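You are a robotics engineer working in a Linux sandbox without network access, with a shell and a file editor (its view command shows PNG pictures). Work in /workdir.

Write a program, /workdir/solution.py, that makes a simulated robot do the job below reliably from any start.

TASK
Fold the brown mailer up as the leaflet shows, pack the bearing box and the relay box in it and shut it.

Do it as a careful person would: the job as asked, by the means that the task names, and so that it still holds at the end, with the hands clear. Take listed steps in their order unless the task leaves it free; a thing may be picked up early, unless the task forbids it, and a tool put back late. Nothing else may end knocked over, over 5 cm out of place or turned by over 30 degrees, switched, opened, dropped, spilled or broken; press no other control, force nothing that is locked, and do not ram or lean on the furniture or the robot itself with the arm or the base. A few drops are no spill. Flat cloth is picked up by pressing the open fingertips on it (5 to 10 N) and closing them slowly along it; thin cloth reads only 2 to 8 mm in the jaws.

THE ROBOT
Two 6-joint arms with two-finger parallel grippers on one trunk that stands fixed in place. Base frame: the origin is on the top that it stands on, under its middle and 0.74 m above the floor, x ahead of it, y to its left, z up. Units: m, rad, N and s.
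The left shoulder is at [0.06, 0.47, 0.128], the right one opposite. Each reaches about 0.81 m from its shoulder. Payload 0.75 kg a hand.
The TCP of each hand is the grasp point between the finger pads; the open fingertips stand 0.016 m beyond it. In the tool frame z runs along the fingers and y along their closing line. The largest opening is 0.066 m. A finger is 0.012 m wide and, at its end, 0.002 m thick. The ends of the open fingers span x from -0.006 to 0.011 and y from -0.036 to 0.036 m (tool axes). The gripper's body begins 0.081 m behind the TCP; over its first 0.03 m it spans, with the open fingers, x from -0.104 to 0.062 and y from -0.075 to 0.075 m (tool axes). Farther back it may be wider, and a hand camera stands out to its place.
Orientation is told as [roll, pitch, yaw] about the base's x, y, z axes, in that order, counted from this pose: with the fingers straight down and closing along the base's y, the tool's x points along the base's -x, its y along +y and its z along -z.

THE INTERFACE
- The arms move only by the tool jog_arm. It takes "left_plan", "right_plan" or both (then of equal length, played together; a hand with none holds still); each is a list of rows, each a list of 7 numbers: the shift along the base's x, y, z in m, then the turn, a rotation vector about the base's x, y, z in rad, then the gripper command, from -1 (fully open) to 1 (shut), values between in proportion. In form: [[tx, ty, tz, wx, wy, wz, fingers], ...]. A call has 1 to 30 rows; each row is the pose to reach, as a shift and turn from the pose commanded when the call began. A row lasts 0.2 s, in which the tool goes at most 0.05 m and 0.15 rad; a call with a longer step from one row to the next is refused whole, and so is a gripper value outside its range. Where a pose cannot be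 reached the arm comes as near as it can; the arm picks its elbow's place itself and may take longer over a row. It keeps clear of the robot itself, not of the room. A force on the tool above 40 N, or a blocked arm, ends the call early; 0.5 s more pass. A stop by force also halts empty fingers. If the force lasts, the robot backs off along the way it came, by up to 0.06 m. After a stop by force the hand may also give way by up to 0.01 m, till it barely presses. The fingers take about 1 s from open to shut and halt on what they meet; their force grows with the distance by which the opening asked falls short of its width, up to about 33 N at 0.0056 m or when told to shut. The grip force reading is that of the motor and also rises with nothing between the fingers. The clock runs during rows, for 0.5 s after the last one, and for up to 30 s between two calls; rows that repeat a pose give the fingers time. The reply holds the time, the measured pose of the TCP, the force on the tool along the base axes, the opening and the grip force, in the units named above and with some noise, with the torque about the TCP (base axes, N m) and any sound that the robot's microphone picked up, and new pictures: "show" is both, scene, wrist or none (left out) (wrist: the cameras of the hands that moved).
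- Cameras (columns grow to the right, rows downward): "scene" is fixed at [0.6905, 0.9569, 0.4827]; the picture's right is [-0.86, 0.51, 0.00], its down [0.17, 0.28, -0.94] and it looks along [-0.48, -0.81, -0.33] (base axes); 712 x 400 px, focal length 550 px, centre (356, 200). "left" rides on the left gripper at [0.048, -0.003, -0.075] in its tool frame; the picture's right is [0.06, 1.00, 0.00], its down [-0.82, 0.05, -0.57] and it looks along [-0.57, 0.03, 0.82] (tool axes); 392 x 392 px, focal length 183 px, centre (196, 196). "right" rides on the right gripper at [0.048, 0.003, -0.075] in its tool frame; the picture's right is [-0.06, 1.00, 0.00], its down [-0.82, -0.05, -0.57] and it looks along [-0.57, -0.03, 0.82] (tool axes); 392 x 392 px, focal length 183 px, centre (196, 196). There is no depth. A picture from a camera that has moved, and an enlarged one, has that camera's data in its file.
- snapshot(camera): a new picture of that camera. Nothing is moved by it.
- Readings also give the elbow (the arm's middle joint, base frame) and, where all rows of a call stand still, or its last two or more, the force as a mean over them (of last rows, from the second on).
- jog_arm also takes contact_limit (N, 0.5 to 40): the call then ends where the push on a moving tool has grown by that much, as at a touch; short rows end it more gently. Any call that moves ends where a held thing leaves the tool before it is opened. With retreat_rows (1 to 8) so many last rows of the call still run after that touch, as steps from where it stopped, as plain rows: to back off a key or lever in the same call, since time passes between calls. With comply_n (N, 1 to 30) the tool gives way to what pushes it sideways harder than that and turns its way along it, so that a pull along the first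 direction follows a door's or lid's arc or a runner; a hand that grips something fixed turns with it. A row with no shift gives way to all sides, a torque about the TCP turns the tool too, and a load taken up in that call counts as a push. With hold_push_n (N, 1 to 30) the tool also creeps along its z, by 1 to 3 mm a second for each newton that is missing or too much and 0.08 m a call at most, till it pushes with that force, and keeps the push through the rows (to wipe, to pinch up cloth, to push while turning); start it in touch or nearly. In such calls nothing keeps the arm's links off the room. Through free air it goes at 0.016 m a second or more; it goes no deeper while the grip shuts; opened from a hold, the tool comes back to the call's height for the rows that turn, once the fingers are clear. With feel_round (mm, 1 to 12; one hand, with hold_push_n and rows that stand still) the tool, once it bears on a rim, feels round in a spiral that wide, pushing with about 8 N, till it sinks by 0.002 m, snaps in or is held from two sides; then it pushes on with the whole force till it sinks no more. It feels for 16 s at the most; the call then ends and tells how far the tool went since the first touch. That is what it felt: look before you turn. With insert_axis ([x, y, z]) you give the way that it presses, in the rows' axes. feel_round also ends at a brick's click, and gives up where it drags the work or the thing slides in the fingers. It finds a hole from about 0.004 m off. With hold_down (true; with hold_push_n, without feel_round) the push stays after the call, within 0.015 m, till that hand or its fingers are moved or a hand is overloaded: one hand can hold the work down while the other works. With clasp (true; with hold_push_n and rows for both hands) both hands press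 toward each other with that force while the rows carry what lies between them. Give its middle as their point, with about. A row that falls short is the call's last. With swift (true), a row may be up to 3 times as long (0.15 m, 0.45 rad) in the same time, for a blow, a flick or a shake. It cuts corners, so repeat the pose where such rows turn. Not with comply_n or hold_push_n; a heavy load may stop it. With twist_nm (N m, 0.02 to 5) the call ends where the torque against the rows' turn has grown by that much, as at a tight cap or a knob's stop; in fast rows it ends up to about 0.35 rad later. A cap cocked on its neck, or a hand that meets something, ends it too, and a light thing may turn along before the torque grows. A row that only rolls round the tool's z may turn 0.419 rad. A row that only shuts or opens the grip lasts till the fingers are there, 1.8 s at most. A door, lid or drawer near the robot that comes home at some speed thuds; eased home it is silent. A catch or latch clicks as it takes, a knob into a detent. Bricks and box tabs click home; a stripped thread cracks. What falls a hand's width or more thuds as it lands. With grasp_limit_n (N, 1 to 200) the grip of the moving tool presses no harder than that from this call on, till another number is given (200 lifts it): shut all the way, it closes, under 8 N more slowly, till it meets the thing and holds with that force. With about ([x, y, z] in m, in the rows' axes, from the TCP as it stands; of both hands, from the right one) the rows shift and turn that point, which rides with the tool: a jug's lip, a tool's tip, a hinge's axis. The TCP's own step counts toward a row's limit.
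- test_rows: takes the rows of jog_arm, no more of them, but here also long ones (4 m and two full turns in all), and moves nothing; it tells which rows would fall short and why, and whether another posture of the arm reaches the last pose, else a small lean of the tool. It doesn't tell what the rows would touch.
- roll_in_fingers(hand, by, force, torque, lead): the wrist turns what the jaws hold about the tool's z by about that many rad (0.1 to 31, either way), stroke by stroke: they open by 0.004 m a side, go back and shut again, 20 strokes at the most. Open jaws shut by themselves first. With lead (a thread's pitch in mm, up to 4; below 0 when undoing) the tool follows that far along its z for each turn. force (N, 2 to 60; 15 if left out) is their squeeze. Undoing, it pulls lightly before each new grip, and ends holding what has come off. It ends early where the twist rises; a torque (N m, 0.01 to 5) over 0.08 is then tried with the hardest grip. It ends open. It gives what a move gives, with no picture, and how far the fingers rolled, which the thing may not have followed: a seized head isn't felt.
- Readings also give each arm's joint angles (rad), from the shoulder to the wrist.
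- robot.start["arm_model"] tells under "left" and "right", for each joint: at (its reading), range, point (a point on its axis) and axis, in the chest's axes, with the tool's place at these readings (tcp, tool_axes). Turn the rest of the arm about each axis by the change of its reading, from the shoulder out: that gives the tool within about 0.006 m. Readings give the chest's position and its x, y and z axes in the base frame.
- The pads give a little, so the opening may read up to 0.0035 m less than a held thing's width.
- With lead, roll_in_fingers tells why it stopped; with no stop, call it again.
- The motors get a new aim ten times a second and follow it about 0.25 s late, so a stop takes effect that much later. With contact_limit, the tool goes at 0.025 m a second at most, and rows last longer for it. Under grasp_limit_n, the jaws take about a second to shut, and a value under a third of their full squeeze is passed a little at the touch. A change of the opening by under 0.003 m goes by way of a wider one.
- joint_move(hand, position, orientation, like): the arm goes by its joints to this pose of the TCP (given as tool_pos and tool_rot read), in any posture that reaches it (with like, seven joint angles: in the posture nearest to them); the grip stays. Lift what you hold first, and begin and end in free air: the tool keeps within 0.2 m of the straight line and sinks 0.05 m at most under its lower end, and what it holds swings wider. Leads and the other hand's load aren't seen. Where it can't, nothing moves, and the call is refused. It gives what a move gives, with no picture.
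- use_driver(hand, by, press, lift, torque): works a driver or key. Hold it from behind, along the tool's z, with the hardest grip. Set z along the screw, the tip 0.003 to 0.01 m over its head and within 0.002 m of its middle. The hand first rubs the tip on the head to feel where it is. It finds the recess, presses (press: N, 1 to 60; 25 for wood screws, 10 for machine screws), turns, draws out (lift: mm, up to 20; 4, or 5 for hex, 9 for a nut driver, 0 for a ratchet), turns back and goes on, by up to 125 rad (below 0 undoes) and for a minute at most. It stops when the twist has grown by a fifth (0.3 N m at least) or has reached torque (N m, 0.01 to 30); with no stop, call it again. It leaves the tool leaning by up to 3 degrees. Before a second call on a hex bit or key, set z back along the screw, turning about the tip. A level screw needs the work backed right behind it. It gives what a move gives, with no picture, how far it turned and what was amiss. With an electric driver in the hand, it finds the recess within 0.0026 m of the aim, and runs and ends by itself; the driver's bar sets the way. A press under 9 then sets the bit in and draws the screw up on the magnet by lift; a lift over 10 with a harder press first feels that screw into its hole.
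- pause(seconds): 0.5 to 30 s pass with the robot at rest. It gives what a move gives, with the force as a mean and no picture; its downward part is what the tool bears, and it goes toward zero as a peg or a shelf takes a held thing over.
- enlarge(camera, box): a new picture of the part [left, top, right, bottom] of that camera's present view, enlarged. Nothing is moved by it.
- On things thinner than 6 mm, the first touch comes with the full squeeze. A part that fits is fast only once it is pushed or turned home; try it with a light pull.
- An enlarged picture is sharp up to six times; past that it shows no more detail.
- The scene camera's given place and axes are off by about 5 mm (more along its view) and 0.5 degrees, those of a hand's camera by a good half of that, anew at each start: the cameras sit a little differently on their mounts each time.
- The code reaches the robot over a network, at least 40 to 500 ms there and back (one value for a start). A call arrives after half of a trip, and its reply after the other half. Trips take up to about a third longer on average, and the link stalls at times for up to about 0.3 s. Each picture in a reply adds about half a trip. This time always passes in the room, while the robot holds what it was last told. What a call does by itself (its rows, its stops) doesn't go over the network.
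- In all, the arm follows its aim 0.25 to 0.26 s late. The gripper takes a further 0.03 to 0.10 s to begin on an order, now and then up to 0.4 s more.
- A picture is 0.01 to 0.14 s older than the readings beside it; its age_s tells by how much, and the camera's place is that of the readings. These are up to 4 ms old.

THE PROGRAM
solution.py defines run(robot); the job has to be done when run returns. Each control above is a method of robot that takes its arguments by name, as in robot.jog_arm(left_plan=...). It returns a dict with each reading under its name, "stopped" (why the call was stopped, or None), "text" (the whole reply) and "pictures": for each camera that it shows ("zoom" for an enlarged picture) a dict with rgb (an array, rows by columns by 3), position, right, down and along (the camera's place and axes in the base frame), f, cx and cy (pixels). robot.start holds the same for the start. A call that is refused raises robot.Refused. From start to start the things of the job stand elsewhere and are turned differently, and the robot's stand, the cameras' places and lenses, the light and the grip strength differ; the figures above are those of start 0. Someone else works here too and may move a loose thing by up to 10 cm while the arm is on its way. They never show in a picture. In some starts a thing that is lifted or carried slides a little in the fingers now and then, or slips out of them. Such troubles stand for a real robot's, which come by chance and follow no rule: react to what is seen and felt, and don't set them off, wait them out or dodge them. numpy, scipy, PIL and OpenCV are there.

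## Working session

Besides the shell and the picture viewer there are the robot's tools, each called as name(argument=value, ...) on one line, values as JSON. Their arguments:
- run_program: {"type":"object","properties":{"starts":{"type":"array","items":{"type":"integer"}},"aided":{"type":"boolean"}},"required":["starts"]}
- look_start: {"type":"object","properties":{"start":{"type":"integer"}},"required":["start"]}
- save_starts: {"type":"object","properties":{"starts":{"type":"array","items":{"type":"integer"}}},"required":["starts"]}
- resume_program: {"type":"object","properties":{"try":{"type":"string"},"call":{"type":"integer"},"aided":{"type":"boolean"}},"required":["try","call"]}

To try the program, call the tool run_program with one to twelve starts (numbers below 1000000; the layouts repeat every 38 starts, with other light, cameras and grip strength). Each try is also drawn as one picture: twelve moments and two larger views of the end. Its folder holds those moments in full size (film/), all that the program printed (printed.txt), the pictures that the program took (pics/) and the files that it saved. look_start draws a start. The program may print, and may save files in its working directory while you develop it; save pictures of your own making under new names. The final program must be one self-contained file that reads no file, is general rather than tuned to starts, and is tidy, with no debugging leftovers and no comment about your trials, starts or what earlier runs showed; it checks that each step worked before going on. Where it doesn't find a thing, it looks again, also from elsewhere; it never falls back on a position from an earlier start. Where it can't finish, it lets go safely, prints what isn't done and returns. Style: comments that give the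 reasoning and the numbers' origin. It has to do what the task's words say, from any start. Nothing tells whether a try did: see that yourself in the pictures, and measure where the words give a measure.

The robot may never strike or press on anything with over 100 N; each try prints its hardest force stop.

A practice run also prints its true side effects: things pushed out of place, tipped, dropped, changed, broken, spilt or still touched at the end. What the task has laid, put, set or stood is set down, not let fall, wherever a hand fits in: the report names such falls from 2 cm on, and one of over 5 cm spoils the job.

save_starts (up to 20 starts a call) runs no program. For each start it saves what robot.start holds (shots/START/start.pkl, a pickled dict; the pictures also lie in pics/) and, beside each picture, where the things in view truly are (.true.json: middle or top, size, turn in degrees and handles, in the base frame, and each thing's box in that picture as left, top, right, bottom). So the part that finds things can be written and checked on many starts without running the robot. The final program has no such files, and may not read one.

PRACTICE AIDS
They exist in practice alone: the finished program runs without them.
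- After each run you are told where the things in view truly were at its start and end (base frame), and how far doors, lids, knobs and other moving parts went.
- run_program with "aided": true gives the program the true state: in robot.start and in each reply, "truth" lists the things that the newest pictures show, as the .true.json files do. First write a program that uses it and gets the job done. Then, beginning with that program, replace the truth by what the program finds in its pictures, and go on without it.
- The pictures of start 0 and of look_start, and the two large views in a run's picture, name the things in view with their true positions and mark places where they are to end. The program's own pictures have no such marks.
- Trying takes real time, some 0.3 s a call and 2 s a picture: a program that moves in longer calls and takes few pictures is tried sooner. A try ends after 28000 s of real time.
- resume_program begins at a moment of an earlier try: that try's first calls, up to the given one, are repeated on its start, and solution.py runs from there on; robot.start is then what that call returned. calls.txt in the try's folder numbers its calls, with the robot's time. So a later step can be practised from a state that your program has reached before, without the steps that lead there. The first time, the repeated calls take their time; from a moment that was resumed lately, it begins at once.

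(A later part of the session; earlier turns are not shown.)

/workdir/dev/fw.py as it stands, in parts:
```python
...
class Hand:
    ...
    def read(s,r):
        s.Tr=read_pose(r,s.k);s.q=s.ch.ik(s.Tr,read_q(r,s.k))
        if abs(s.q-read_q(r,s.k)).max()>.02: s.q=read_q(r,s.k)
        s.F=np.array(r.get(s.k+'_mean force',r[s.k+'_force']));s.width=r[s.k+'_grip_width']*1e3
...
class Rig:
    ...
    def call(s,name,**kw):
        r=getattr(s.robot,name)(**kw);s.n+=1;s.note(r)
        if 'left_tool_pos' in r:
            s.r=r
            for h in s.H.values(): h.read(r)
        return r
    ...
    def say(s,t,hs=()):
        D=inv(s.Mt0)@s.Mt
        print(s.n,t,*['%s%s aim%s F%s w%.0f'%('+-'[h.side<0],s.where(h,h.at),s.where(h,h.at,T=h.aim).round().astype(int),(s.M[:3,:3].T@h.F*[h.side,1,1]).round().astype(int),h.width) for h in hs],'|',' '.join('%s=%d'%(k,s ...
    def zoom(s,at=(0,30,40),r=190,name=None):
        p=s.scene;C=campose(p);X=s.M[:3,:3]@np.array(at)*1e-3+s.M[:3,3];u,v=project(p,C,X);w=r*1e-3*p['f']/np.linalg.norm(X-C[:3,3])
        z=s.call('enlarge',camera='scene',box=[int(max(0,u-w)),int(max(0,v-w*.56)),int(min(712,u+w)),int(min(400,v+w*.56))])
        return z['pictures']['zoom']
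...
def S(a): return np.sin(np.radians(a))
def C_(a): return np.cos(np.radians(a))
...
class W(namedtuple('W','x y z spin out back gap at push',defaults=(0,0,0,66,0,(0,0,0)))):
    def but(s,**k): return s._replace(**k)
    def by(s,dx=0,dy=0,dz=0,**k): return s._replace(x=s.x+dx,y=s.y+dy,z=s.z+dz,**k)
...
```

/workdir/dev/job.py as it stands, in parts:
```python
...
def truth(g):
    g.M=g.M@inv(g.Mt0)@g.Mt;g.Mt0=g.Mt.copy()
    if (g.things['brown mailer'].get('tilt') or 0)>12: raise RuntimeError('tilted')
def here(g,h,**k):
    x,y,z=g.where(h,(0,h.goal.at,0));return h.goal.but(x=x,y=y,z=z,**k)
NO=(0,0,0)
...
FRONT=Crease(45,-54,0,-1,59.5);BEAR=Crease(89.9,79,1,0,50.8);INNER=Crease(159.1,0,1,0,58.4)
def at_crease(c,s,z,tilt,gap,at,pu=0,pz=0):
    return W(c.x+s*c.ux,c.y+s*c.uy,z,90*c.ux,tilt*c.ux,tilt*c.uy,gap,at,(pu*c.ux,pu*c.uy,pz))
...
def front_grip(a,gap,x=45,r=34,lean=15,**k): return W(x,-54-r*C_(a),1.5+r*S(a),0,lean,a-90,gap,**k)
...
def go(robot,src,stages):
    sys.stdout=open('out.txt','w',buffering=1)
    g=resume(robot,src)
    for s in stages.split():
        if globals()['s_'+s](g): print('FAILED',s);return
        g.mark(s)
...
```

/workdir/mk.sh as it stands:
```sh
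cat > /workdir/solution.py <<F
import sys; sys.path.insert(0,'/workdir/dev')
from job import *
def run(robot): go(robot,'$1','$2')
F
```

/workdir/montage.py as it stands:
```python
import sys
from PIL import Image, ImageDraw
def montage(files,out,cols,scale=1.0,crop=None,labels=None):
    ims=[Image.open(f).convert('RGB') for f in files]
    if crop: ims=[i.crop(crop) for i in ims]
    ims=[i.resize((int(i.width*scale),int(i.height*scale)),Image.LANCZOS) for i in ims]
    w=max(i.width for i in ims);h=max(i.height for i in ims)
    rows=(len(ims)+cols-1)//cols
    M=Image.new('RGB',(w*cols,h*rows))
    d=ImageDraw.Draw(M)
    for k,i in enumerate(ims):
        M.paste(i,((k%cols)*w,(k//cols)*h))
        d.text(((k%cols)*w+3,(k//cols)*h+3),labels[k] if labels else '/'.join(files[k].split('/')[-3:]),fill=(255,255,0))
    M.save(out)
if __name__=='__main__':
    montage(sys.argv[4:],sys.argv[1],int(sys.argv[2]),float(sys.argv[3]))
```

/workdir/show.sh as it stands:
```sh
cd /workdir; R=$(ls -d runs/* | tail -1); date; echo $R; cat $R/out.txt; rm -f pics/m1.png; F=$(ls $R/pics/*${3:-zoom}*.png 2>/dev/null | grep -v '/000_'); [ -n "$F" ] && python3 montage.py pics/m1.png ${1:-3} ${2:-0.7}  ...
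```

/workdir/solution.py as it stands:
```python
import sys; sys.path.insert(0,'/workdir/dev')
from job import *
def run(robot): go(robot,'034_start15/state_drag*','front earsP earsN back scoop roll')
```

```bash
cd /workdir && cp dev/job.py dev/job_old.py && python3 - <<'E'
import ast
src=open('dev/job_old.py').read();t=ast.parse(src);L=src.split('\n')
last={}
for n in t.body:
    if isinstance(n,ast.FunctionDef): last[n.name]=n
out=[]
for n in t.body:
    if isinstance(n,ast.FunctionDef) and (last[n.name] is not n or n.name in('s_seat2','s_seat3','s_sideup','s_clamp','front_wall')): continue
    seg='\n'.join(L[n.lineno-1:n.end_lineno])
    if seg not in out: out.append(seg)
open('dev/job.py','w').write('\n'.join(out)+'\n')
E
cat >> dev/job.py <<'E'
def front_wall(g,B,A,a0=17,lam=30,M=140):
    c=FRONT._replace(x=32);d=(c.L*S(a0)-5)/C_(lam)
    def at(a,k=1): return at_crease(c,c.L*C_(a)+1.5-d*S(lam),1.5+c.L*S(a)-d*C_(lam),lam,36,18,-k*(M/c.L*S(a)+1.2*C_(a))).but(out=20)
    def both(L,**k): g.go({B:L,A:[A.goal.but(push=(0,-p.push[1],-20)) for p in L]},v=50,**k)
    G=lambda a,gap=0,**k:front_grip(a,gap,x=32,**{'lean':0,'r':40,**k})
    p=at(a0,0)
    g.go({B:p.by(0,-14,30)},free=.7);g.go({B:p.by(0,-14,0)},say='beside')
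    both([p.by(0,-6),p,at(a0,.5)]+[at(a) for a in np.linspace(a0,60,7)]+[G(60,30,lean=20,at=13,push=(0,2.5,0)),G(60,20,lean=20,at=8,push=(0,2.5,0))],say='arc')
    both([G(60,10,lean=20,at=3,push=(0,1,0)),G(60,lean=20)],hold=3,say='grip')
    p=here(g,A,push=NO);g.go({A:[p,p.by(dz=30),W(170,15,80,90,10,0,0)]})
    g.go({B:[G(a) for a in np.linspace(70,138,8)]+[G(143,push=(0,0,-10))]},say='over')
    for a,f in((146,18),(149,26),(154,26),(160,26)):
        g.go({B:G(147,push=(0,0,-f)).but(back=a-90)},hold=3,say='over %d %d'%(a,f));print(g.ang['front'],g.r[B.k+'_moment'])
    g.zoom((0,-20,30),150)
    g.call('pause',seconds=20);g.say('held',[B])
    g.go({B:[G(140,push=(0,0,-3))]+[G(a) for a in np.linspace(135,90,6)]})
    g.go({B:[G(90,30),G(90,30,r=80)]},say='off');g.call('pause',seconds=3);g.say('rest');print(g.ang['front'])
E
sh mk.sh '034_start15/state_drag*' 'front'
```

```text
(no output)
```

resume_program(try="034_start15", call=14, aided=true)

```text
start 15: the program ran to its end; ended at 98 s after 29 calls; force stops 1, the hardest at 40 N; side effects: none; picture: runs/043_start15/film.png
truly, at the start (base frame, m): brown mailer middle [0.168, -0.023, 0.002], turned 90.0 degrees; bearing box middle [0.031, -0.185, 0.008], turned 96.0 degrees; brown mailer inside top [0.164, -0.023, 0.003], turned 90.0 degrees; relay box middle [0.049, 0.185, 0.009], turned -166.0 degrees; brown mailer right front ear middle [0.25, 0.09, 0.002], turned to -0.0 degrees (shut 90.0, open 0.0); brown mailer front wall middle [0.251, -0.023, 0.002], turned to 0.0 degrees (shut 90.0, open 0.0); brown mailer left front ear middle [0.249, -0.137, 0.002], turned to -0.0 degrees (shut 90.0, open 0.0); brown mailer right outer wall middle [0.168, 0.1, 0.002],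 turned to -0.0 degrees (shut 90.0, open 0.0); brown mailer right wall top middle [0.168, 0.133, 0.002], turned to 0.0 degrees (shut 90.0, open 0.0); brown mailer left inner wall middle [0.167, -0.211, 0.002], turned to 0.0 degrees (shut 90.0, open 0.0); brown mailer right inner wall middle [0.168, 0.165, 0.002], turned to 0.0 degrees (shut 90.0, open 0.0); brown mailer left wall top middle [0.167, -0.179, 0.002], turned to 0.0 degrees (shut 90.0, open 0.0); brown mailer left outer wall middle [0.167, -0.146, 0.002], turned to -0.0 degrees (shut 90.0, open 0.0); brown mailer right back ear middle [0.086, 0.091, 0.002], turned to 0.0 degrees (shut 90.0, open 0.0); brown mailer back wall middle [0.084, -0.023, 0.002], turned to -0.0 degrees (shut 90.0, open 0.0); brown mailer left back ear middle [0.085, -0.137, 0.002], turned to 0.0 degrees (shut 90.0, open 0.0)
truly, at the end (base frame, m): brown mailer middle [0.21, -0.006, 0.002], turned 91.0 degrees; bearing box middle [0.031, -0.185, 0.008], turned 96.0 degrees; brown mailer inside top [0.206, -0.006, 0.003], turned 91.0 degrees; relay box middle [0.049, 0.185, 0.009], turned -166.0 degrees; brown mailer front wall middle [0.264, -0.006, 0.031], turned to 89.2 degrees (shut 90.0, open 0.0); brown mailer right front ear middle [0.269, 0.107, 0.03], turned to -15.3 degrees (shut 90.0, open 0.0); brown mailer right outer wall middle [0.209, 0.117, 0.002], turned to 0.1 degrees (shut 90.0, open 0.0); brown mailer right wall top middle [0.208, 0.149, 0.002], turned to 0.6 degrees (shut 90.0, open 0.0); brown mailer back wall middle [0.126, -0.007, 0.002], turned to -0.0 degrees (shut 90.0, open 0.0); brown mailer left front ear middle [0.272, -0.119, 0.03], turned to -15.3 degrees (shut 90.0, open 0.0); brown mailer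 right back ear middle [0.127, 0.106, 0.002], turned to 0.1 degrees (shut 90.0, open 0.0); brown mailer right inner wall middle [0.208, 0.182, 0.002], turned to -0.0 degrees (shut 90.0, open 0.0); brown mailer left wall top middle [0.211, -0.162, 0.002], turned to 0.9 degrees (shut 90.0, open 0.0); brown mailer left inner wall middle [0.212, -0.195, 0.002], turned to -0.0 degrees (shut 90.0, open 0.0); brown mailer left outer wall middle [0.211, -0.129, 0.002], turned to 0.1 degrees (shut 90.0, open 0.0); brown mailer left back ear middle [0.129, -0.121, 0.002], turned to 0.2 degrees (shut 90.0, open 0.0)
truly, parts that move: brown mailer right front ear turns from 90 (shut) to 0 (open) degrees: -0 at the start, -30.8 to 0.1 on the way, -15.3 at the end; brown mailer front wall turns from 90 (shut) to 0 (open) degrees: 0 at the start, 0 to 149.1 on the way, 89.2 at the end; brown mailer left front ear turns from 90 (shut) to 0 (open) degrees: -0 at the start, -30.8 to 0.1 on the way, -15.3 at the end; brown mailer right outer wall turns from 90 (shut) to 0 (open) degrees: -0 at the start, -0 to 0.5 on the way, 0.1 at the end; brown mailer right wall top turns from 90 (shut) to 0 (open) degrees: 0 at the start, 0 to 0.7 on the way, 0.6 at the end; brown mailer left inner wall turns from 90 (shut) to 0 (open) degrees: 0 at the start, 0 to 0 on the way, -0 at the end; brown mailer right inner wall turns from 90 (shut) to 0 (open) degrees: 0 at the start, 0 to 0 on the way, -0 at the end; brown mailer left wall top turns from 90 (shut) to 0 (open) degrees: 0 at the start, 0 to 1.1 on the way, 0.9 at the end
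```

```bash
cd /workdir && sh show.sh 2 1
```

```text
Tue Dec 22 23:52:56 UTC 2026
runs/043_start15
20 roll +[ 44.6 -51.8   6.4] aim[ 45 -50   6] F[-1  0 27] w57 | front=43 | M [0 0] 0 t0
26 hold -[61.2 28.8  3.3] aim[61 28  3] F[-14  -4  16] w0 | front=15 | M [0 0] 0 t0
28 beside +[  31.2 -120.4    7.7] aim[  32 -119    6] F[-2 -2  4] w36 | front=15 | M [-1  0] 0 t0
29 arc +[ 35.  -70.3  32.3] aim[ 32 -74  36] F[11  7 -3] w21 -[62.1 30.   3.1] aim[61 28  3] F[-11   0  19] w0 | front=52 | M [0 3] 2 t0
30 grip +[ 35.1 -75.6  34.4] aim[ 32 -74  36] F[9 8 1] w4 -[62.1 30.1  3.1] aim[61 28  3] F[-8 -3 20] w0 | front=49 | M [0 3] 2 t0
32 over +[ 29.3 -21.9  29.5] aim[ 32 -22  26] F[ 2  0 23] w3 | fear+=-4 fear-=-4 front=140 | M [-5  2] 0 t0
33 over 146 18 +[ 28.9 -19.2  26.2] aim[ 32 -20  23] F[ 6  3 33] w3 | fear+=-17 fear-=-17 front=145 | M [-5  2] 0 t0
145.6 [0.39, -0.24, 0.44]
  !! 34 ['stopped in row 3 (left hand): the force on the tool passed its limit at 40 N (the readings are from after the stop); the commanded pose is now the measured one']
34 over 149 26 +[ 28.7 -19.3  26. ] aim[ 29 -19  26] F[11  3 41] w3 | fear+=-23 fear-=-23 front=146 | M [-5  2] 0 t0
146.0 [-0.06, 0.11, -0.27]
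  !! 35 ["left hand out of reach, approached as far as the arm can: row 3 (row 3: the arm would meet the robot's body; short by 0.007 m and 0.0 rad)"]
35 over 154 26 +[ 26.4 -19.   24.8] aim[ 26 -19  25] F[14  0 24] w3 | fear+=-26 fear-=-26 front=148 | M [-7  2] 0 t0
148.5 [0.08, 0.24, -0.13]
  !! 36 ["left hand out of reach, approached as far as the arm can: row 1 (row 1: the arm would meet the robot's body; short by 0.011 m and 0.035 rad)"]
36 over 160 26 +[ 26.4 -18.9  24.6] aim[ 26 -19  25] F[19  1 25] w3 | fear+=-27 fear-=-27 front=148 | M [-7  2] 0 t0
148.7 [-0.05, 0.65, -0.66]
38 held +[ 25.7 -19.1  24.5] aim[ 26 -19  25] F[14  1 25] w2 | fear+=-30 fear-=-30 front=149 | M [-8  2] 0 t0
40 off +[ 38.8 -47.   55.4] aim[ 32 -54  81] F[ 0  0 -8] w30 | fear+=-15 fear-=-15 front=89 | M [-7  2] 0 t0
41 rest | fear+=-15 fear-=-15 front=89 | M [-7  2] 0 t0
89.2
MARK front 43 97.5
```

```bash
cd /workdir && cat >> dev/job.py <<'E'
def s_lidback(g):
    h=g.P;truth(g)
    def at(a,r=90): return W(50,54+r*S(a)-7,60+r*C_(a),90,10,-35,0)
    g.go({h:[W(120,0,150,90,10,-35,0),at(-12)]},free=.6)
    g.go({h:[at(a) for a in(0,10,20,30,35)]},v=10,hold=5,say='lid back')
    g.go({h:[at(-12),W(150,-10,150,90,10,-20,30)]},say='off')
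def s_roll(g,h=None):
    h=h or g.P;truth(g);bk=-15
    def at(x,z,tilt,gap=None): return W(x,-3,z,90,tilt,bk,(97-x)/C_(tilt) if gap is None else gap,-((97-x)/C_(tilt) if gap is None else gap)/2)
    g.go({h:[at(185,130,25,10),at(180,75,25,10)]},free=.6)
    g.go({h:[at(150,75,25,20),at(95,78,25,20)]},v=10,say='in')
    for x,z,t,gap in((85,77,25,20),(78,73,20,25),(74,66,14,30),(70,60,14,None),(62,50,12,None)):
        g.go({h:at(x,z,t,gap)},v=5,hold=2,say='in')
    g.zoom((70,0,40),130)
    for x,z,t in((60,38,5),(70,31,0),(78,28,0),(83,28,0)):
        g.go({h:at(x,z,t)},v=4,hold=2,say='down')
    g.zoom((70,0,40),130)
E
sh mk.sh '043_start15/state_front*' 'earsP earsN back lidback scoop roll'
```

```text
(no output)
```

resume_program(try="043_start15", call=43, aided=true)

```text
start 15: the program ran to its end; ended at 321 s after 106 calls; force stops 2, the hardest at 40 N; side effects: spares mailer left back ear is still touched; spares mailer right inner is still touched; picture: runs/044_start15/film.png
truly, at the start (base frame, m): brown mailer middle [0.168, -0.023, 0.002], turned 90.0 degrees; bearing box middle [0.031, -0.185, 0.008], turned 96.0 degrees; brown mailer inside top [0.164, -0.023, 0.003], turned 90.0 degrees; relay box middle [0.049, 0.185, 0.009], turned -166.0 degrees; brown mailer right front ear middle [0.25, 0.09, 0.002], turned to -0.0 degrees (shut 90.0, open 0.0); brown mailer front wall middle [0.251, -0.023, 0.002], turned to 0.0 degrees (shut 90.0, open 0.0); brown mailer left front ear middle [0.249, -0.137, 0.002], turned to -0.0 degrees (shut 90.0, open 0.0); brown mailer right outer wall middle [0.168, 0.1, 0.002], turned to -0.0 degrees (shut 90.0, open 0.0); brown mailer right wall top middle [0.168, 0.133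, 0.002], turned to 0.0 degrees (shut 90.0, open 0.0); brown mailer left inner wall middle [0.167, -0.211, 0.002], turned to 0.0 degrees (shut 90.0, open 0.0); brown mailer right inner wall middle [0.168, 0.165, 0.002], turned to 0.0 degrees (shut 90.0, open 0.0); brown mailer left wall top middle [0.167, -0.179, 0.002], turned to 0.0 degrees (shut 90.0, open 0.0); brown mailer left outer wall middle [0.167, -0.146, 0.002], turned to -0.0 degrees (shut 90.0, open 0.0); brown mailer right back ear middle [0.086, 0.091, 0.002], turned to 0.0 degrees (shut 90.0, open 0.0); brown mailer back wall middle [0.084, -0.023, 0.002], turned to -0.0 degrees (shut 90.0, open 0.0); brown mailer left back ear middle [0.085, -0.137, 0.002], turned to 0.0 degrees (shut 90.0, open 0.0)
truly, at the end (base frame, m): brown mailer middle [0.225, 0.01, 0.002], turned 97.0 degrees; brown mailer inside top [0.221, 0.01, 0.003], turned 97.0 degrees; relay box middle [0.049, 0.185, 0.009], turned -166.0 degrees; brown mailer right inner wall middle [0.215, 0.093, 0.036], turned to 115.5 degrees (shut 90.0, open 0.0); brown mailer right outer wall middle [0.214, 0.103, 0.032], turned to 89.9 degrees (shut 90.0, open 0.0); brown mailer left back ear middle [0.207, -0.083, 0.029], turned to 88.5 degrees (shut 90.0, open 0.0); brown mailer right front ear middle [0.245, 0.103, 0.031], turned to 89.8 degrees (shut 90.0, open 0.0); brown mailer right wall top middle [0.214, 0.1, 0.063], turned to 56.6 degrees (shut 90.0, open 0.0); brown mailer right back ear middle [0.185, 0.096, 0.03], turned to 89.5 degrees (shut 90.0, open 0.0); brown mailer left front ear middle [0.267, -0.075, 0.03], turned to 89.3 degrees (shut 90.0, open 0.0); brown mailer left outer wall middle [0.241, -0.112, 0.002], turned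 to 0.4 degrees (shut 90.0, open 0.0); brown mailer left wall top middle [0.245, -0.144, 0.002], turned to 1.0 degrees (shut 90.0, open 0.0); brown mailer left lid wing middle [0.175, -0.101, 0.112], turned to 0.6 degrees (shut 90.0, open 0.0); brown mailer back wall middle [0.172, 0.004, 0.032], turned to 91.3 degrees (shut 90.0, open 0.0); brown mailer front wall middle [0.279, 0.017, 0.031], turned to 88.9 degrees (shut 90.0, open 0.0); brown mailer left inner wall middle [0.249, -0.175, 0.01], turned to 14.8 degrees (shut 90.0, open 0.0)
truly, parts that move: brown mailer right front ear turns from 90 (shut) to 0 (open) degrees: -0 at the start, -30.8 to 154.5 on the way, 89.8 at the end; brown mailer front wall turns from 90 (shut) to 0 (open) degrees: 0 at the start, 0 to 149.1 on the way, 88.9 at the end; brown mailer left front ear turns from 90 (shut) to 0 (open) degrees: -0 at the start, -30.8 to 156 on the way, 89.3 at the end; brown mailer right outer wall turns from 90 (shut) to 0 (open) degrees: -0 at the start, -0.2 to 90.6 on the way, 89.9 at the end; brown mailer right wall top turns from 90 (shut) to 0 (open) degrees: 0 at the start, 0 to 59.8 on the way, 56.6 at the end; brown mailer left inner wall turns from 90 (shut) to 0 (open) degrees: 0 at the start, 0 to 40.2 on the way, 14.8 at the end; brown mailer right inner wall turns from 90 (shut) to 0 (open) degrees: 0 at the start, -0.2 to 115.5 on the way, 115.5 at the end; brown mailer left wall top turns from 90 (shut) to 0 (open) degrees: 0 at the start, 0 to 5.2 on the way, 1 at the end
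```

```bash
cd /workdir && sh show.sh 3 .7 | sed -n '/MARK earsN/,$p'
```

```text
MARK earsN 111 246.8
113 grip +[ 44.4 -53.2  35.5] aim[ 45 -54  35] F[-1 -1  5] w2 | bear+=93 bear-=92 fear+=86 fear-=89 front=88 inner+=17 inner-=14 | M [0 1] 0 t0
114 out +[  47.  -185.8   37.7] aim[  47 -185   36] F[10 10 -1] w2 | bear+=93 bear-=92 fear+=86 fear-=89 front=90 inner+=17 | M [   7 -131] -4 t0
116 grip -[90.9 89.5 25.7] aim[90 90 27] F[1 0 4] w2 | bear-=89 fear+=86 fear-=89 front=90 inner-=14 | M [-1 -1] 1 t1
117 raise +[ 49.4 -49.2  30.6] aim[ 44 -49  35] F[ -4 -11  -3] w3 -[91.9 76.  38.7] aim[90 76 42] F[15 10 -2] w2 | back=16 bear+=93 bear-=90 fear+=86 fear-=89 front=92 | M [2 1] 3 t4
118 raise +[51.7 30.6 35.6] aim[44 39 35] F[ -7 -15   2] w2 -[ 90.6 140.   44.1] aim[ 90 141  46] F[1 4 4] w2 | back=39 bear+=93 bear-=88 fear+=86 fear-=89 front=92 inner-=14 | M [ 4 79] 4 t0
119 raise +[51.9 61.8 35.3] aim[45 73 35] F[ -6 -13   3] w2 -[ 89.7 154.2  45.6] aim[ 90 154  37] F[17 10 13] w2 | back=60 bear+=93 bear-=89 fear+=86 fear-=89 front=92 inner-=14 | M [  4 109] 4 t0
120 crank -[89.7 26.3 32.9] aim[90 27 37] F[14 14 18] w2 +[ 45.6 -49.8  35.2] aim[ 45 -50  35] F[-3 -6 -1] w2 | back=92 bear+=93 bear-=88 fear+=86 fear-=89 front=92 inner-=14 | M [1 1] 1 t0
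121 clamp -[89.3 26.2 32.9] aim[90 26 33] F[13  9 24] w2 +[ 45.8 -50.   35.2] aim[ 46 -50  35] F[-9 -5  0] w2 | back=92 bear+=93 bear-=88 fear+=86 fear-=89 front=92 inner-=14 | M [1 1] 1 t0
122 off +[169.3 -19.2  79.2] aim[170 -20  80] F[-3 -1 -2] w40 | back=92 bear-=88 fear+=86 fear-=89 inner+=17 inner-=14 | M [1 1] 1 t0
MARK back 123 277.0
125 lid back +[ 50.  94. 134.] aim[ 50  99 134] F[-13  -8   2] w0 | back=92 bear+=93 bear-=88 fear-=89 front=89 inner-=14 lid=-32 | M [2 3] 2 t0
126 off +[150.8 -10.7 147. ] aim[150 -10 150] F[-12  -7   2] w30 | back=92 bear+=93 bear-=88 fear+=86 fear-=89 front=89 inner-=14 lid=-13 | M [2 3] 2 t0
MARK lidback 127 286.1
129 beside +[225.5  -5.4   6.5] aim[225  -5   7] F[-2 -2  6] w40 | back=92 bear-=88 fear+=86 fear-=89 front=89 inner+=17 inner-=14 | M [0 0] 0 t0
131 arc +[ 64.8  -6.5 101.4] aim[ 62  -5 101] F[13  6 -2] w40 | back=92 bear-=88 fear+=89 fear-=89 inner+=36 lid=-13 outer+=89 top+=10 | M [ 1 -1] -1 t0
133 off +[169.8  -5.4 119.1] aim[168  -5 121] F[-11  -6  -1] w40 | back=92 bear-=88 fear-=89 front=89 inner+=18 inner-=14 outer+=48 | M [ 1 -1] -1 t0
MARK scoop 135 302.7
137 in +[95.9 -4.7 77.6] aim[95 -3 78] F[10  4  0] w20 | back=92 bear+=93 bear-=88 fear+=89 fear-=89 inner+=20 outer+=89 | M [0 0] 0 t0
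138 in +[87.9 -6.1 76. ] aim[85 -3 77] F[15  6  1] w19 | back=92 bear+=93 bear-=88 fear+=92 fear-=89 inner+=34 outer+=90 top+=13 wing+=-3 | M [ 0 -1] 0 t0
139 in +[80.8 -7.4 74. ] aim[78 -3 73] F[14  5  2] w24 | back=92 bear+=93 bear-=88 fear+=93 fear-=89 inner+=40 outer+=90 top+=28 wing+=-3 | M [ 0 -1] 0 t0
140 in +[75.5 -7.8 70.8] aim[74 -3 66] F[14  5  6] w30 | back=92 bear+=93 bear-=89 fear+=93 fear-=89 inner+=44 outer+=90 top+=39 wing+=-4 | M [ 0 -1] 0 t0
141 in +[68.5 -8.  66.2] aim[70 -3 60] F[12  3  8] w28 | back=92 bear+=94 bear-=89 fear+=93 fear-=89 inner+=49 outer+=90 top+=47 | M [ 0 -1] 0 t0
142 in +[60.7 -6.9 55.3] aim[62 -3 50] F[11  4  4] w36 | bear+=94 bear-=90 fear+=94 fear-=89 front=89 inner+=58 outer+=90 top+=56 | M [ 0 -1] 0 t0
144 down +[58.6 -5.7 43.1] aim[60 -3 38] F[10  4  2] w37 | back=91 bear+=94 bear-=90 fear+=94 fear-=89 front=89 inner+=71 outer+=90 top+=59 | M [ 0 -1] 0 t0
  !! 145 ['stopped in row 4 (left hand): the held thing left the tool; the commanded pose is now the measured one']
145 down +[68.5 -5.4 36. ] aim[69 -5 36] F[12  4  4] w30 | back=91 bear+=95 bear-=90 fear+=94 fear-=89 front=89 inner+=87 outer+=87 top+=59 | M [ 0 -1] 0 t0
  !! 146 ['stopped in row 4 (left hand): the held thing left the tool; the commanded pose is now the measured one']
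146 down +[77.8 -4.8 28.1] aim[78 -5 28] F[3 3 0] w18 | back=91 bear+=89 bear-=89 fear+=90 fear-=89 front=88 inner+=108 outer+=89 top+=59 | M [-1 -2] -1 t0
147 down +[83.1 -1.9 28.5] aim[83 -3 28] F[-11  -4  -4] w15 | back=91 bear+=89 bear-=88 fear+=89 fear-=89 front=88 inner+=115 inner-=14 outer+=89 top+=56 | M [0 0] 0 t0
MARK roll 149 321.0
```

```bash
cd /workdir && cat >> dev/job.py <<'E'
def tell(g): print('     ',{k:g.ang[k] for k in('outer+','top+','inner+')})
def s_t1(g):
    h=g.P;bk=-15;truth(g)
    g.go({h:[W(80,-3,35,90,0,bk,40),W(80,-3,80,90,0,bk,40),W(89,-3,80,90,0,bk,0)]},say='off')
    g.go({h:W(130,0,110,90,10,bk,0)},say='off',free=.7);g.zoom((90,-50,55),30);tell(g)
    g.go({h:[W(87,10,75,90,0,bk,0)]},free=.7)
    for f in(5,10,15,20,25):
        g.go({h:[W(87,10,66,90,0,bk,0,0,(0,0,-f))]},v=3,hold=8,say='press top %d'%f);tell(g)
    g.zoom((90,-50,55),30)
    g.call('pause',seconds=10);g.say('held',[h]);tell(g)
E
sh mk.sh '044_start15/state_roll*' 't1'
```

```text
(no output)
```

resume_program(try="044_start15", call=149, aided=true)

```text
start 15: the program ran to its end; ended at 350 s after 12 calls; force stops 1, the hardest at 40 N; side effects: spares mailer left back ear is still touched; spares mailer right inner is still touched; picture: runs/045_start15/film.png
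truly, at the start (base frame, m): brown mailer middle [0.168, -0.023, 0.002], turned 90.0 degrees; bearing box middle [0.031, -0.185, 0.008], turned 96.0 degrees; brown mailer inside top [0.164, -0.023, 0.003], turned 90.0 degrees; relay box middle [0.049, 0.185, 0.009], turned -166.0 degrees; brown mailer right front ear middle [0.25, 0.09, 0.002], turned to -0.0 degrees (shut 90.0, open 0.0); brown mailer front wall middle [0.251, -0.023, 0.002], turned to 0.0 degrees (shut 90.0, open 0.0); brown mailer left front ear middle [0.249, -0.137, 0.002], turned to -0.0 degrees (shut 90.0, open 0.0); brown mailer right outer wall middle [0.168, 0.1, 0.002], turned to -0.0 degrees (shut 90.0, open 0.0); brown mailer right wall top middle [0.168, 0.133, 0.002], turned to 0.0 degrees (shut 90.0, open 0.0); brown mailer left inner wall middle [0.167, -0.211, 0.002], turned to 0.0 degrees (shut 90.0, open 0.0); brown mailer right inner wall middle [0.168, 0.165, 0.002], turned to 0.0 degrees (shut 90.0, open 0.0); brown mailer left wall top middle [0.167, -0.179, 0.002], turned to 0.0 degrees (shut 90.0, open 0.0); brown mailer left outer wall middle [0.167, -0.146, 0.002], turned to -0.0 degrees (shut 90.0, open 0.0); brown mailer right back ear middle [0.086, 0.091, 0.002], turned to 0.0 degrees (shut 90.0, open 0.0); brown mailer back wall middle [0.084, -0.023, 0.002], turned to -0.0 degrees (shut 90.0, open 0.0); brown mailer left back ear middle [0.085, -0.137, 0.002], turned to 0.0 degrees (shut 90.0, open 0.0)
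truly, at the end (base frame, m): brown mailer middle [0.225, 0.011, 0.002], turned 98.0 degrees; relay box middle [0.049, 0.185, 0.009], turned -166.0 degrees; brown mailer left back ear middle [0.207, -0.083, 0.029], turned to 88.1 degrees (shut 90.0, open 0.0); brown mailer right inner wall middle [0.212, 0.107, 0.059], turned to 86.2 degrees (shut 90.0, open 0.0); brown mailer right wall top middle [0.208, 0.135, 0.054], turned to 34.0 degrees (shut 90.0, open 0.0); brown mailer left front ear middle [0.267, -0.075, 0.03], turned to 89.3 degrees (shut 90.0, open 0.0); brown mailer right back ear middle [0.183, 0.093, 0.029], turned to 96.3 degrees (shut 90.0, open 0.0); brown mailer left outer wall middle [0.241, -0.111, 0.002], turned to 0.9 degrees (shut 90.0, open 0.0); brown mailer right front ear middle [0.244, 0.099, 0.03], turned to 101.4 degrees (shut 90.0, open 0.0); brown mailer right outer wall middle [0.21, 0.119, 0.026], turned to 56.4 degrees (shut 90.0, open 0.0); brown mailer right lid wing middle [0.146, 0.104, 0.112], turned to -1.4 degrees (shut 90.0, open 0.0); brown mailer left wall top middle [0.246, -0.144, 0.003], turned to 0.9 degrees (shut 90.0, open 0.0); brown mailer left lid wing middle [0.174, -0.101, 0.112], turned to 0.6 degrees (shut 90.0, open 0.0); brown mailer back wall middle [0.172, 0.003, 0.031], turned to 90.7 degrees (shut 90.0, open 0.0); brown mailer left inner wall middle [0.25, -0.175, 0.011], turned to 14.8 degrees (shut 90.0, open 0.0); brown mailer lid middle [0.16, 0.002, 0.112], turned to -13.8 degrees (shut 90.0, open 0.0)
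truly, parts that move: brown mailer right front ear turns from 90 (shut) to 0 (open) degrees: -0 at the start, -15.3 to 154.5 on the way, 101.4 at the end; brown mailer front wall turns from 90 (shut) to 0 (open) degrees: 0 at the start, 0 to 92.6 on the way, 88.9 at the end; brown mailer left front ear turns from 90 (shut) to 0 (open) degrees: -0 at the start, -15.3 to 156 on the way, 89.3 at the end; brown mailer right outer wall turns from 90 (shut) to 0 (open) degrees: -0 at the start, -0.2 to 90.6 on the way, 56.4 at the end; brown mailer right wall top turns from 90 (shut) to 0 (open) degrees: 0 at the start, 0 to 59.8 on the way, 34 at the end; brown mailer left inner wall turns from 90 (shut) to 0 (open) degrees: 0 at the start, 0 to 40.2 on the way, 14.8 at the end; brown mailer right inner wall turns from 90 (shut) to 0 (open) degrees: 0 at the start, -0.2 to 115.5 on the way, 86.2 at the end; brown mailer left wall top turns from 90 (shut) to 0 (open) degrees: 0 at the start, 0 to 5.2 on the way, 0.9 at the end
```

```bash
cd /workdir && sh show.sh 2 1
```

```text
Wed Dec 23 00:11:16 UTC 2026
runs/045_start15
150 off +[89.1 -5.5 79.5] aim[89 -3 80] F[-15  -5  -1] w0 | back=91 bear+=89 bear-=88 fear+=89 fear-=89 inner+=67 inner-=14 outer+=58 top+=33 | M [1 0] 0 t0
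151 off +[130.2  -1.9 110. ] aim[130   0 110] F[-11  -5   2] w0 | back=91 bear+=89 bear-=88 fear+=89 fear-=89 inner+=62 inner-=14 outer+=51 top+=31 | M [1 0] 0 t1
      {'outer+': 51.9, 'top+': 31.9, 'inner+': 62.8}
154 press top 5 +[87.  10.4 64.5] aim[87 10 66] F[2 0 9] w0 | back=90 bear+=89 bear-=88 fear+=90 fear-=89 inner+=81 inner-=14 outer+=54 top+=38 | M [1 0] 1 t0
      {'outer+': 54.4, 'top+': 38.8, 'inner+': 81.5}
155 press top 10 +[86.8 10.4 64.4] aim[87 10 66] F[ 2 -1 14] w0 | back=90 bear+=89 bear-=88 fear+=91 fear-=89 inner+=81 inner-=14 outer+=54 top+=38 | M [1 0] 1 t0
      {'outer+': 54.5, 'top+': 38.8, 'inner+': 81.5}
156 press top 15 +[86.7 10.5 64.4] aim[87 10 66] F[ 2  0 19] w0 | back=90 bear+=90 bear-=88 fear+=92 fear-=89 inner+=82 inner-=14 outer+=54 top+=38 | M [1 0] 1 t0
      {'outer+': 54.7, 'top+': 38.2, 'inner+': 82.0}
157 press top 20 +[86.2 10.4 64.2] aim[87 10 66] F[-2 -2 26] w0 | back=90 bear+=94 bear-=88 fear+=96 fear-=89 inner+=84 inner-=14 outer+=55 top+=36 | M [1 0] 1 t0
      {'outer+': 55.3, 'top+': 36.2, 'inner+': 84.0}
158 press top 25 +[85.9 10.3 64.2] aim[87 10 66] F[ 2  0 30] w0 | back=90 bear+=95 bear-=88 fear+=97 fear-=89 inner+=84 inner-=14 outer+=55 top+=35 | M [1 0] 1 t0
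      {'outer+': 55.6, 'top+': 35.8, 'inner+': 84.4}
160 held +[85.4 10.4 64.2] aim[87 10 66] F[ 2  0 29] w0 | back=90 bear+=96 bear-=88 fear+=101 fear-=89 inner+=85 inner-=14 outer+=56 top+=34 | M [1 0] 1 t0
      {'outer+': 56.3, 'top+': 34.2, 'inner+': 85.9}
MARK t1 161 349.7
```

View /workdir/pics/m1.png

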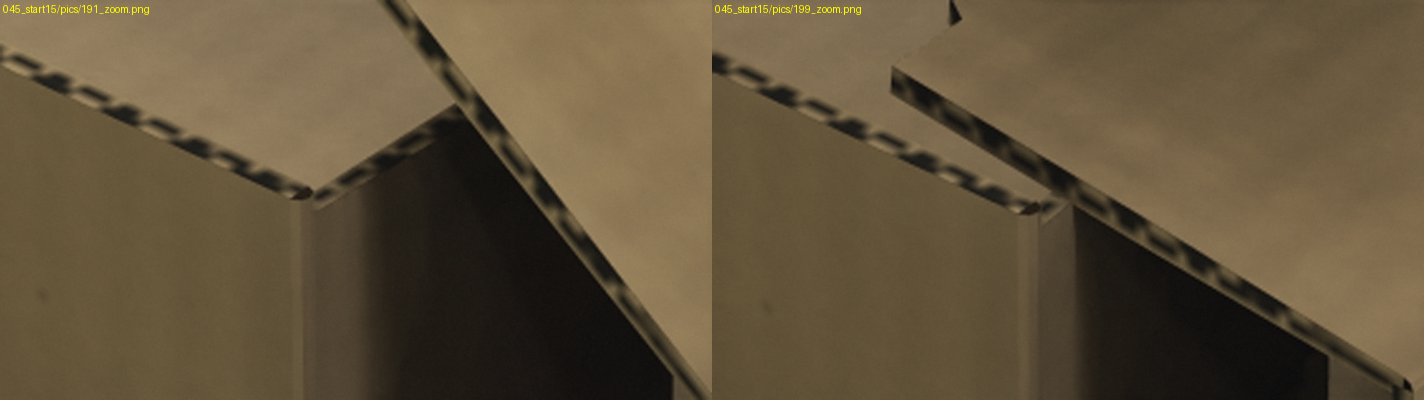

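```bash
cd /workdir && cat >> dev/job.py <<'E'
def s_roll(g,h=None):
    h=h or g.P;truth(g);bk=-15
    def at(x,z,tilt,gap=None,push=NO): return W(x,8,z,90,tilt,bk,(97-x)/C_(tilt) if gap is None else gap,-((97-x)/C_(tilt) if gap is None else gap)/2,push)
    g.go({h:[at(185,130,25,0),at(180,75,25,0)]},free=.6)
    g.go({h:[at(150,72,25,0),at(95,74,25,0)]},v=10,say='in')
    for x,z,t in((87,73,20),(82,69,15),(80,64,10),(80,59,5),(80,55,5),(80,52,5)):
        g.go({h:at(x,z,t,0,(-1,0,-4))},v=5,hold=2,say='in')
    g.zoom((70,0,40),100);g.call('pause',seconds=8);g.say('held',[h])
E
sh mk.sh '044_start15/state_scoop*' 'roll'
sed -i "s/for k in sorted(s.fresh) if abs(s.ang\[k\])>=3)/for k in sorted(s.fresh) if abs(s.ang[k]-s.__dict__.setdefault('shown',{}).get(k,0))>=1.5 and not s.shown.update({k:s.ang[k]}))/" dev/fw.py
```

```text
(no output)
```

resume_program(try="044_start15", call=135, aided=true)

```text
start 15: the program ran to its end; ended at 325 s after 11 calls; force stops 1, the hardest at 40 N; side effects: spares mailer left back ear is still touched; spares mailer right inner is still touched; picture: runs/046_start15/film.png
truly, at the start (base frame, m): brown mailer middle [0.168, -0.023, 0.002], turned 90.0 degrees; bearing box middle [0.031, -0.185, 0.008], turned 96.0 degrees; brown mailer inside top [0.164, -0.023, 0.003], turned 90.0 degrees; relay box middle [0.049, 0.185, 0.009], turned -166.0 degrees; brown mailer right front ear middle [0.25, 0.09, 0.002], turned to -0.0 degrees (shut 90.0, open 0.0); brown mailer front wall middle [0.251, -0.023, 0.002], turned to 0.0 degrees (shut 90.0, open 0.0); brown mailer left front ear middle [0.249, -0.137, 0.002], turned to -0.0 degrees (shut 90.0, open 0.0); brown mailer right outer wall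 middle [0.168, 0.1, 0.002], turned to -0.0 degrees (shut 90.0, open 0.0); brown mailer right wall top middle [0.168, 0.133, 0.002], turned to 0.0 degrees (shut 90.0, open 0.0); brown mailer left inner wall middle [0.167, -0.211, 0.002], turned to 0.0 degrees (shut 90.0, open 0.0); brown mailer right inner wall middle [0.168, 0.165, 0.002], turned to 0.0 degrees (shut 90.0, open 0.0); brown mailer left wall top middle [0.167, -0.179, 0.002], turned to 0.0 degrees (shut 90.0, open 0.0); brown mailer left outer wall middle [0.167, -0.146, 0.002], turned to -0.0 degrees (shut 90.0, open 0.0); brown mailer right back ear middle [0.086, 0.091, 0.002], turned to 0.0 degrees (shut 90.0, open 0.0); brown mailer back wall middle [0.084, -0.023, 0.002], turned to -0.0 degrees (shut 90.0, open 0.0); brown mailer left back ear middle [0.085, -0.137, 0.002], turned to 0.0 degrees (shut 90.0, open 0.0)
truly, at the end (base frame, m): brown mailer middle [0.225, 0.01, 0.002], turned 97.0 degrees; relay box middle [0.049, 0.185, 0.009], turned -166.0 degrees; brown mailer right wall top middle [0.214, 0.1, 0.062], turned to 73.7 degrees (shut 90.0, open 0.0); brown mailer left back ear middle [0.207, -0.083, 0.029], turned to 89.5 degrees (shut 90.0, open 0.0); brown mailer right inner wall middle [0.216, 0.079, 0.04], turned to 67.0 degrees (shut 90.0, open 0.0); brown mailer right outer wall middle [0.213, 0.103, 0.031], turned to 89.1 degrees (shut 90.0, open 0.0); brown mailer right back ear middle [0.185, 0.094, 0.029], turned to 94.1 degrees (shut 90.0, open 0.0); brown mailer right front ear middle [0.244, 0.102, 0.03], turned to 92.3 degrees (shut 90.0, open 0.0); brown mailer left front ear middle [0.267, -0.075, 0.03], turned to 89.3 degrees (shut 90.0, open 0.0); brown mailer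 left outer wall middle [0.241, -0.112, 0.002], turned to 0.5 degrees (shut 90.0, open 0.0); brown mailer left wall top middle [0.245, -0.144, 0.002], turned to 1.0 degrees (shut 90.0, open 0.0); brown mailer left lid wing middle [0.175, -0.101, 0.112], turned to 0.6 degrees (shut 90.0, open 0.0); brown mailer right lid wing middle [0.148, 0.105, 0.112], turned to -1.5 degrees (shut 90.0, open 0.0); brown mailer back wall middle [0.172, 0.003, 0.031], turned to 91.4 degrees (shut 90.0, open 0.0); brown mailer front wall middle [0.279, 0.017, 0.031], turned to 88.9 degrees (shut 90.0, open 0.0); brown mailer left inner wall middle [0.249, -0.175, 0.01], turned to 14.8 degrees (shut 90.0, open 0.0)
truly, parts that move: brown mailer right front ear turns from 90 (shut) to 0 (open) degrees: -0 at the start, -15.3 to 154.5 on the way, 92.3 at the end; brown mailer front wall turns from 90 (shut) to 0 (open) degrees: 0 at the start, 0 to 92.6 on the way, 88.9 at the end; brown mailer left front ear turns from 90 (shut) to 0 (open) degrees: -0 at the start, -15.3 to 156 on the way, 89.3 at the end; brown mailer right outer wall turns from 90 (shut) to 0 (open) degrees: -0 at the start, -0.2 to 90.7 on the way, 89.1 at the end; brown mailer right wall top turns from 90 (shut) to 0 (open) degrees: 0 at the start, 0 to 73.7 on the way, 73.7 at the end; brown mailer left inner wall turns from 90 (shut) to 0 (open) degrees: 0 at the start, 0 to 40.2 on the way, 14.8 at the end; brown mailer right inner wall turns from 90 (shut) to 0 (open) degrees: 0 at the start, -0.2 to 67 on the way, 67 at the end; brown mailer left wall top turns from 90 (shut) to 0 (open) degrees: 0 at the start, 0 to 5.2 on the way, 1 at the end
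```

```bash
cd /workdir && sh show.sh 2 1
```

```text
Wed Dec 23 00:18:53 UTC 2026
runs/046_start15
137 in +[94.6  6.6 73.8] aim[95  8 74] F[12  6  3] w0 | back=92 bear+=93 bear-=88 fear+=90 fear-=89 inner+=20 inner-=14 outer+=90 top+=4 wing+=-2 | M [0 0] 0 t0
138 in +[89.5  6.4 72.2] aim[87  8 73] F[16  4  5] w0 | fear+=93 inner+=32 top+=23 | M [0 0] 0 t0
139 in +[84.6  5.8 69.9] aim[82  8 69] F[18  5  8] w0 | top+=46 wing+=-5 | M [0 0] 0 t0
140 in +[81.8  5.3 68.6] aim[80  8 64] F[18  4 12] w0 | bear+=98 fear+=97 top+=54 wing+=-1 | M [0 0] 0 t0
141 in +[77.5  4.9 65.9] aim[80  8 59] F[14  4 13] w0 | inner+=34 top+=65 | M [0 0] 0 t0
142 in +[75.3  5.1 59.9] aim[80  8 55] F[-1 -2 16] w0 | bear+=94 fear+=93 front=88 inner+=57 top+=66 | M [0 0] 0 t0
143 in +[73.7  9.6 55.2] aim[80  8 52] F[-7 -2 10] w0 | fear+=92 inner+=65 | M [0 0] 0 t0
145 held +[75.6  9.9 53. ] aim[80  8 52] F[-4 -1  7] w0 | inner+=67 top+=73 | M [0 0] 0 t0
MARK roll 146 324.8
```

```bash
cd /workdir && cat >> dev/job.py <<'E'
def s_t1(g):
    h=g.P;bk=-15;g.zoom((88,-50,55),30)
    def at(x,z,tilt,gap=None,push=NO): return W(x,3,z,90,tilt,bk,(97-x)/C_(tilt) if gap is None else gap,-((97-x)/C_(tilt) if gap is None else gap)/2,push)
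    g.go({h:[at(70,60,10,0),at(62,66,10,0),at(60,66,10,38)]},v=10,say='open')
    g.go({h:[at(60,45,10),at(62,25,5)]},v=6,say='down')
    for x in(68,74,79,83): g.go({h:at(x,20,0)},v=4,hold=2,say='close');tell(g)
    g.go({h:W(90,3,20,90,0,bk,0)},hold=4,say='squeeze');tell(g)
    g.go({h:[W(85,3,25,90,0,bk,30),W(85,3,80,90,0,bk,30),W(130,0,110,90,10,bk,0)]},say='off');tell(g);g.zoom((88,-50,55),30)
E
sh mk.sh '046_start15/state_roll*' 't1'
```

```text
(no output)
```

resume_program(try="046_start15", call=146, aided=true)

```text
start 15: the program ran to its end; ended at 344 s after 11 calls; force stops 2, the hardest at 40 N; side effects: spares mailer left back ear is still touched; picture: runs/047_start15/film.png
truly, at the start (base frame, m): brown mailer middle [0.168, -0.023, 0.002], turned 90.0 degrees; bearing box middle [0.031, -0.185, 0.008], turned 96.0 degrees; brown mailer inside top [0.164, -0.023, 0.003], turned 90.0 degrees; relay box middle [0.049, 0.185, 0.009], turned -166.0 degrees; brown mailer right front ear middle [0.25, 0.09, 0.002], turned to -0.0 degrees (shut 90.0, open 0.0); brown mailer front wall middle [0.251, -0.023, 0.002], turned to 0.0 degrees (shut 90.0, open 0.0); brown mailer left front ear middle [0.249, -0.137, 0.002], turned to -0.0 degrees (shut 90.0, open 0.0); brown mailer right outer wall middle [0.168, 0.1, 0.002], turned to -0.0 degrees (shut 90.0, open 0.0); brown mailer right wall top middle [0.168, 0.133, 0.002], turned to 0.0 degrees (shut 90.0, open 0.0); brown mailer left inner wall middle [0.167, -0.211, 0.002], turned to 0.0 degrees (shut 90.0, open 0.0); brown mailer right inner wall middle [0.168, 0.165, 0.002], turned to 0.0 degrees (shut 90.0, open 0.0); brown mailer left wall top middle [0.167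, -0.179, 0.002], turned to 0.0 degrees (shut 90.0, open 0.0); brown mailer left outer wall middle [0.167, -0.146, 0.002], turned to -0.0 degrees (shut 90.0, open 0.0); brown mailer right back ear middle [0.086, 0.091, 0.002], turned to 0.0 degrees (shut 90.0, open 0.0); brown mailer back wall middle [0.084, -0.023, 0.002], turned to -0.0 degrees (shut 90.0, open 0.0); brown mailer left back ear middle [0.085, -0.137, 0.002], turned to 0.0 degrees (shut 90.0, open 0.0)
truly, at the end (base frame, m): brown mailer middle [0.209, 0.021, 0.003], turned 108.0 degrees; brown mailer inside top [0.205, 0.02, 0.005], turned 108.0 degrees; relay box middle [0.049, 0.185, 0.009], turned -166.0 degrees; brown mailer left back ear middle [0.207, -0.079, 0.031], turned to 77.8 degrees (shut 90.0, open 0.0); brown mailer left front ear middle [0.265, -0.056, 0.03], turned to 89.3 degrees (shut 90.0, open 0.0); brown mailer left outer wall middle [0.246, -0.096, 0.002], turned to 1.0 degrees (shut 90.0, open 0.0); brown mailer right inner wall middle [0.176, 0.126, 0.072], turned to 45.0 degrees (shut 90.0, open 0.0); brown mailer left wall top middle [0.256, -0.127, 0.002], turned to 0.9 degrees (shut 90.0, open 0.0); brown mailer left lid wing middle [0.172, -0.101, 0.111], turned to 0.6 degrees (shut 90.0, open 0.0); brown mailer right wall top middle [0.169, 0.148, 0.051], turned to 50.2 degrees (shut 90.0, open 0.0); brown mailer right front ear middle [0.211, 0.116, 0.033], turned to 89.0 degrees (shut 90.0, open 0.0); brown mailer left inner wall middle [0.265, -0.157, 0.01], turned to 14.7 degrees (shut 90.0, open 0.0); brown mailer back wall middle [0.156, 0.004, 0.033], turned to 87.0 degrees (shut 90.0, open 0.0); brown mailer right outer wall middle [0.175, 0.13, 0.026],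 turned to 46.3 degrees (shut 90.0, open 0.0); brown mailer right lid wing middle [0.109, 0.097, 0.114], turned to -1.4 degrees (shut 90.0, open 0.0); brown mailer right back ear middle [0.151, 0.098, 0.034], turned to 88.4 degrees (shut 90.0, open 0.0)
truly, parts that move: brown mailer right front ear turns from 90 (shut) to 0 (open) degrees: -0 at the start, -0 to 106.8 on the way, 89 at the end; brown mailer front wall turns from 90 (shut) to 0 (open) degrees: 0 at the start, 0 to 91.5 on the way, 89.5 at the end; brown mailer left front ear turns from 90 (shut) to 0 (open) degrees: -0 at the start, -0 to 89.3 on the way, 89.3 at the end; brown mailer right outer wall turns from 90 (shut) to 0 (open) degrees: -0 at the start, -0 to 90.7 on the way, 46.3 at the end; brown mailer right wall top turns from 90 (shut) to 0 (open) degrees: 0 at the start, 0 to 92.2 on the way, 50.2 at the end; brown mailer left inner wall turns from 90 (shut) to 0 (open) degrees: 0 at the start, 0 to 14.8 on the way, 14.7 at the end; brown mailer right inner wall turns from 90 (shut) to 0 (open) degrees: 0 at the start, 0 to 70.4 on the way, 45 at the end; brown mailer left wall top turns from 90 (shut) to 0 (open) degrees: 0 at the start, 0 to 1 on the way, 0.9 at the end
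```

```bash
cd /workdir && sh show.sh 2 1
```

```text
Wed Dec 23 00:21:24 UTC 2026
runs/047_start15
148 open +[54.7  2.9 73.2] aim[60  3 66] F[-13  -4   4] w37 | inner+=48 outer+=79 top+=65 | M [0 0] 0 t0
  !! 149 ['stopped in row 7 (left hand): the force on the tool passed its limit at 40 N (the readings are from after the stop); the commanded pose is now the measured one']
149 down +[52.2  1.6 72.1] aim[52  2 72] F[-3  0  1] w41 | bear+=90 inner+=44 outer+=77 top+=71 | M [1 0] 0 t0
  !! 150 ['stopped in row 13 (left hand): the force on the tool passed its limit at 40 N (the readings are from after the stop); the commanded pose is now the measured one']
150 close +[50.4  2.5 65.1] aim[50  2 65] F[-3 -1  3] w30 | fear+=106 front=91 inner+=55 outer+=85 top+=67 | M [1 0] 0 t0
      {'outer+': 85.4, 'top+': 67.4, 'inner+': 55.0}
151 close +[58.3  5.3 47.7] aim[74  3 20] F[-5  2 30] w23 | back=91 bear-=85 fear+=89 front=89 inner+=70 outer+=89 top+=92 | M [5 1] 1 t0
      {'outer+': 89.0, 'top+': 92.2, 'inner+': 70.4}
152 close +[64.7  7.  37.4] aim[79  3 20] F[-21  -4  13] w15 | bear-=81 inner+=65 top+=89 | M [8 3] 3 t0
      {'outer+': 88.6, 'top+': 89.9, 'inner+': 65.9}
153 close +[68.2  8.  37.3] aim[83  3 20] F[-18  -2  11] w16 |  | M [10  3] 3 t0
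      {'outer+': 88.6, 'top+': 90.0, 'inner+': 65.6}
154 squeeze +[81.7  5.9 32.6] aim[90  3 20] F[-9  0  9] w0 | back=89 inner+=68 top+=88 | M [9 3] 4 t0
      {'outer+': 88.5, 'top+': 88.2, 'inner+': 68.2}
155 off +[130.    0.6 110.1] aim[130   0 110] F[-11  -6   1] w0 | back=87 bear+=88 bear-=77 inner+=45 outer+=46 top+=50 | M [14 14] 10 t1
      {'outer+': 46.3, 'top+': 50.2, 'inner+': 45.0}
MARK t1 157 344.3
```

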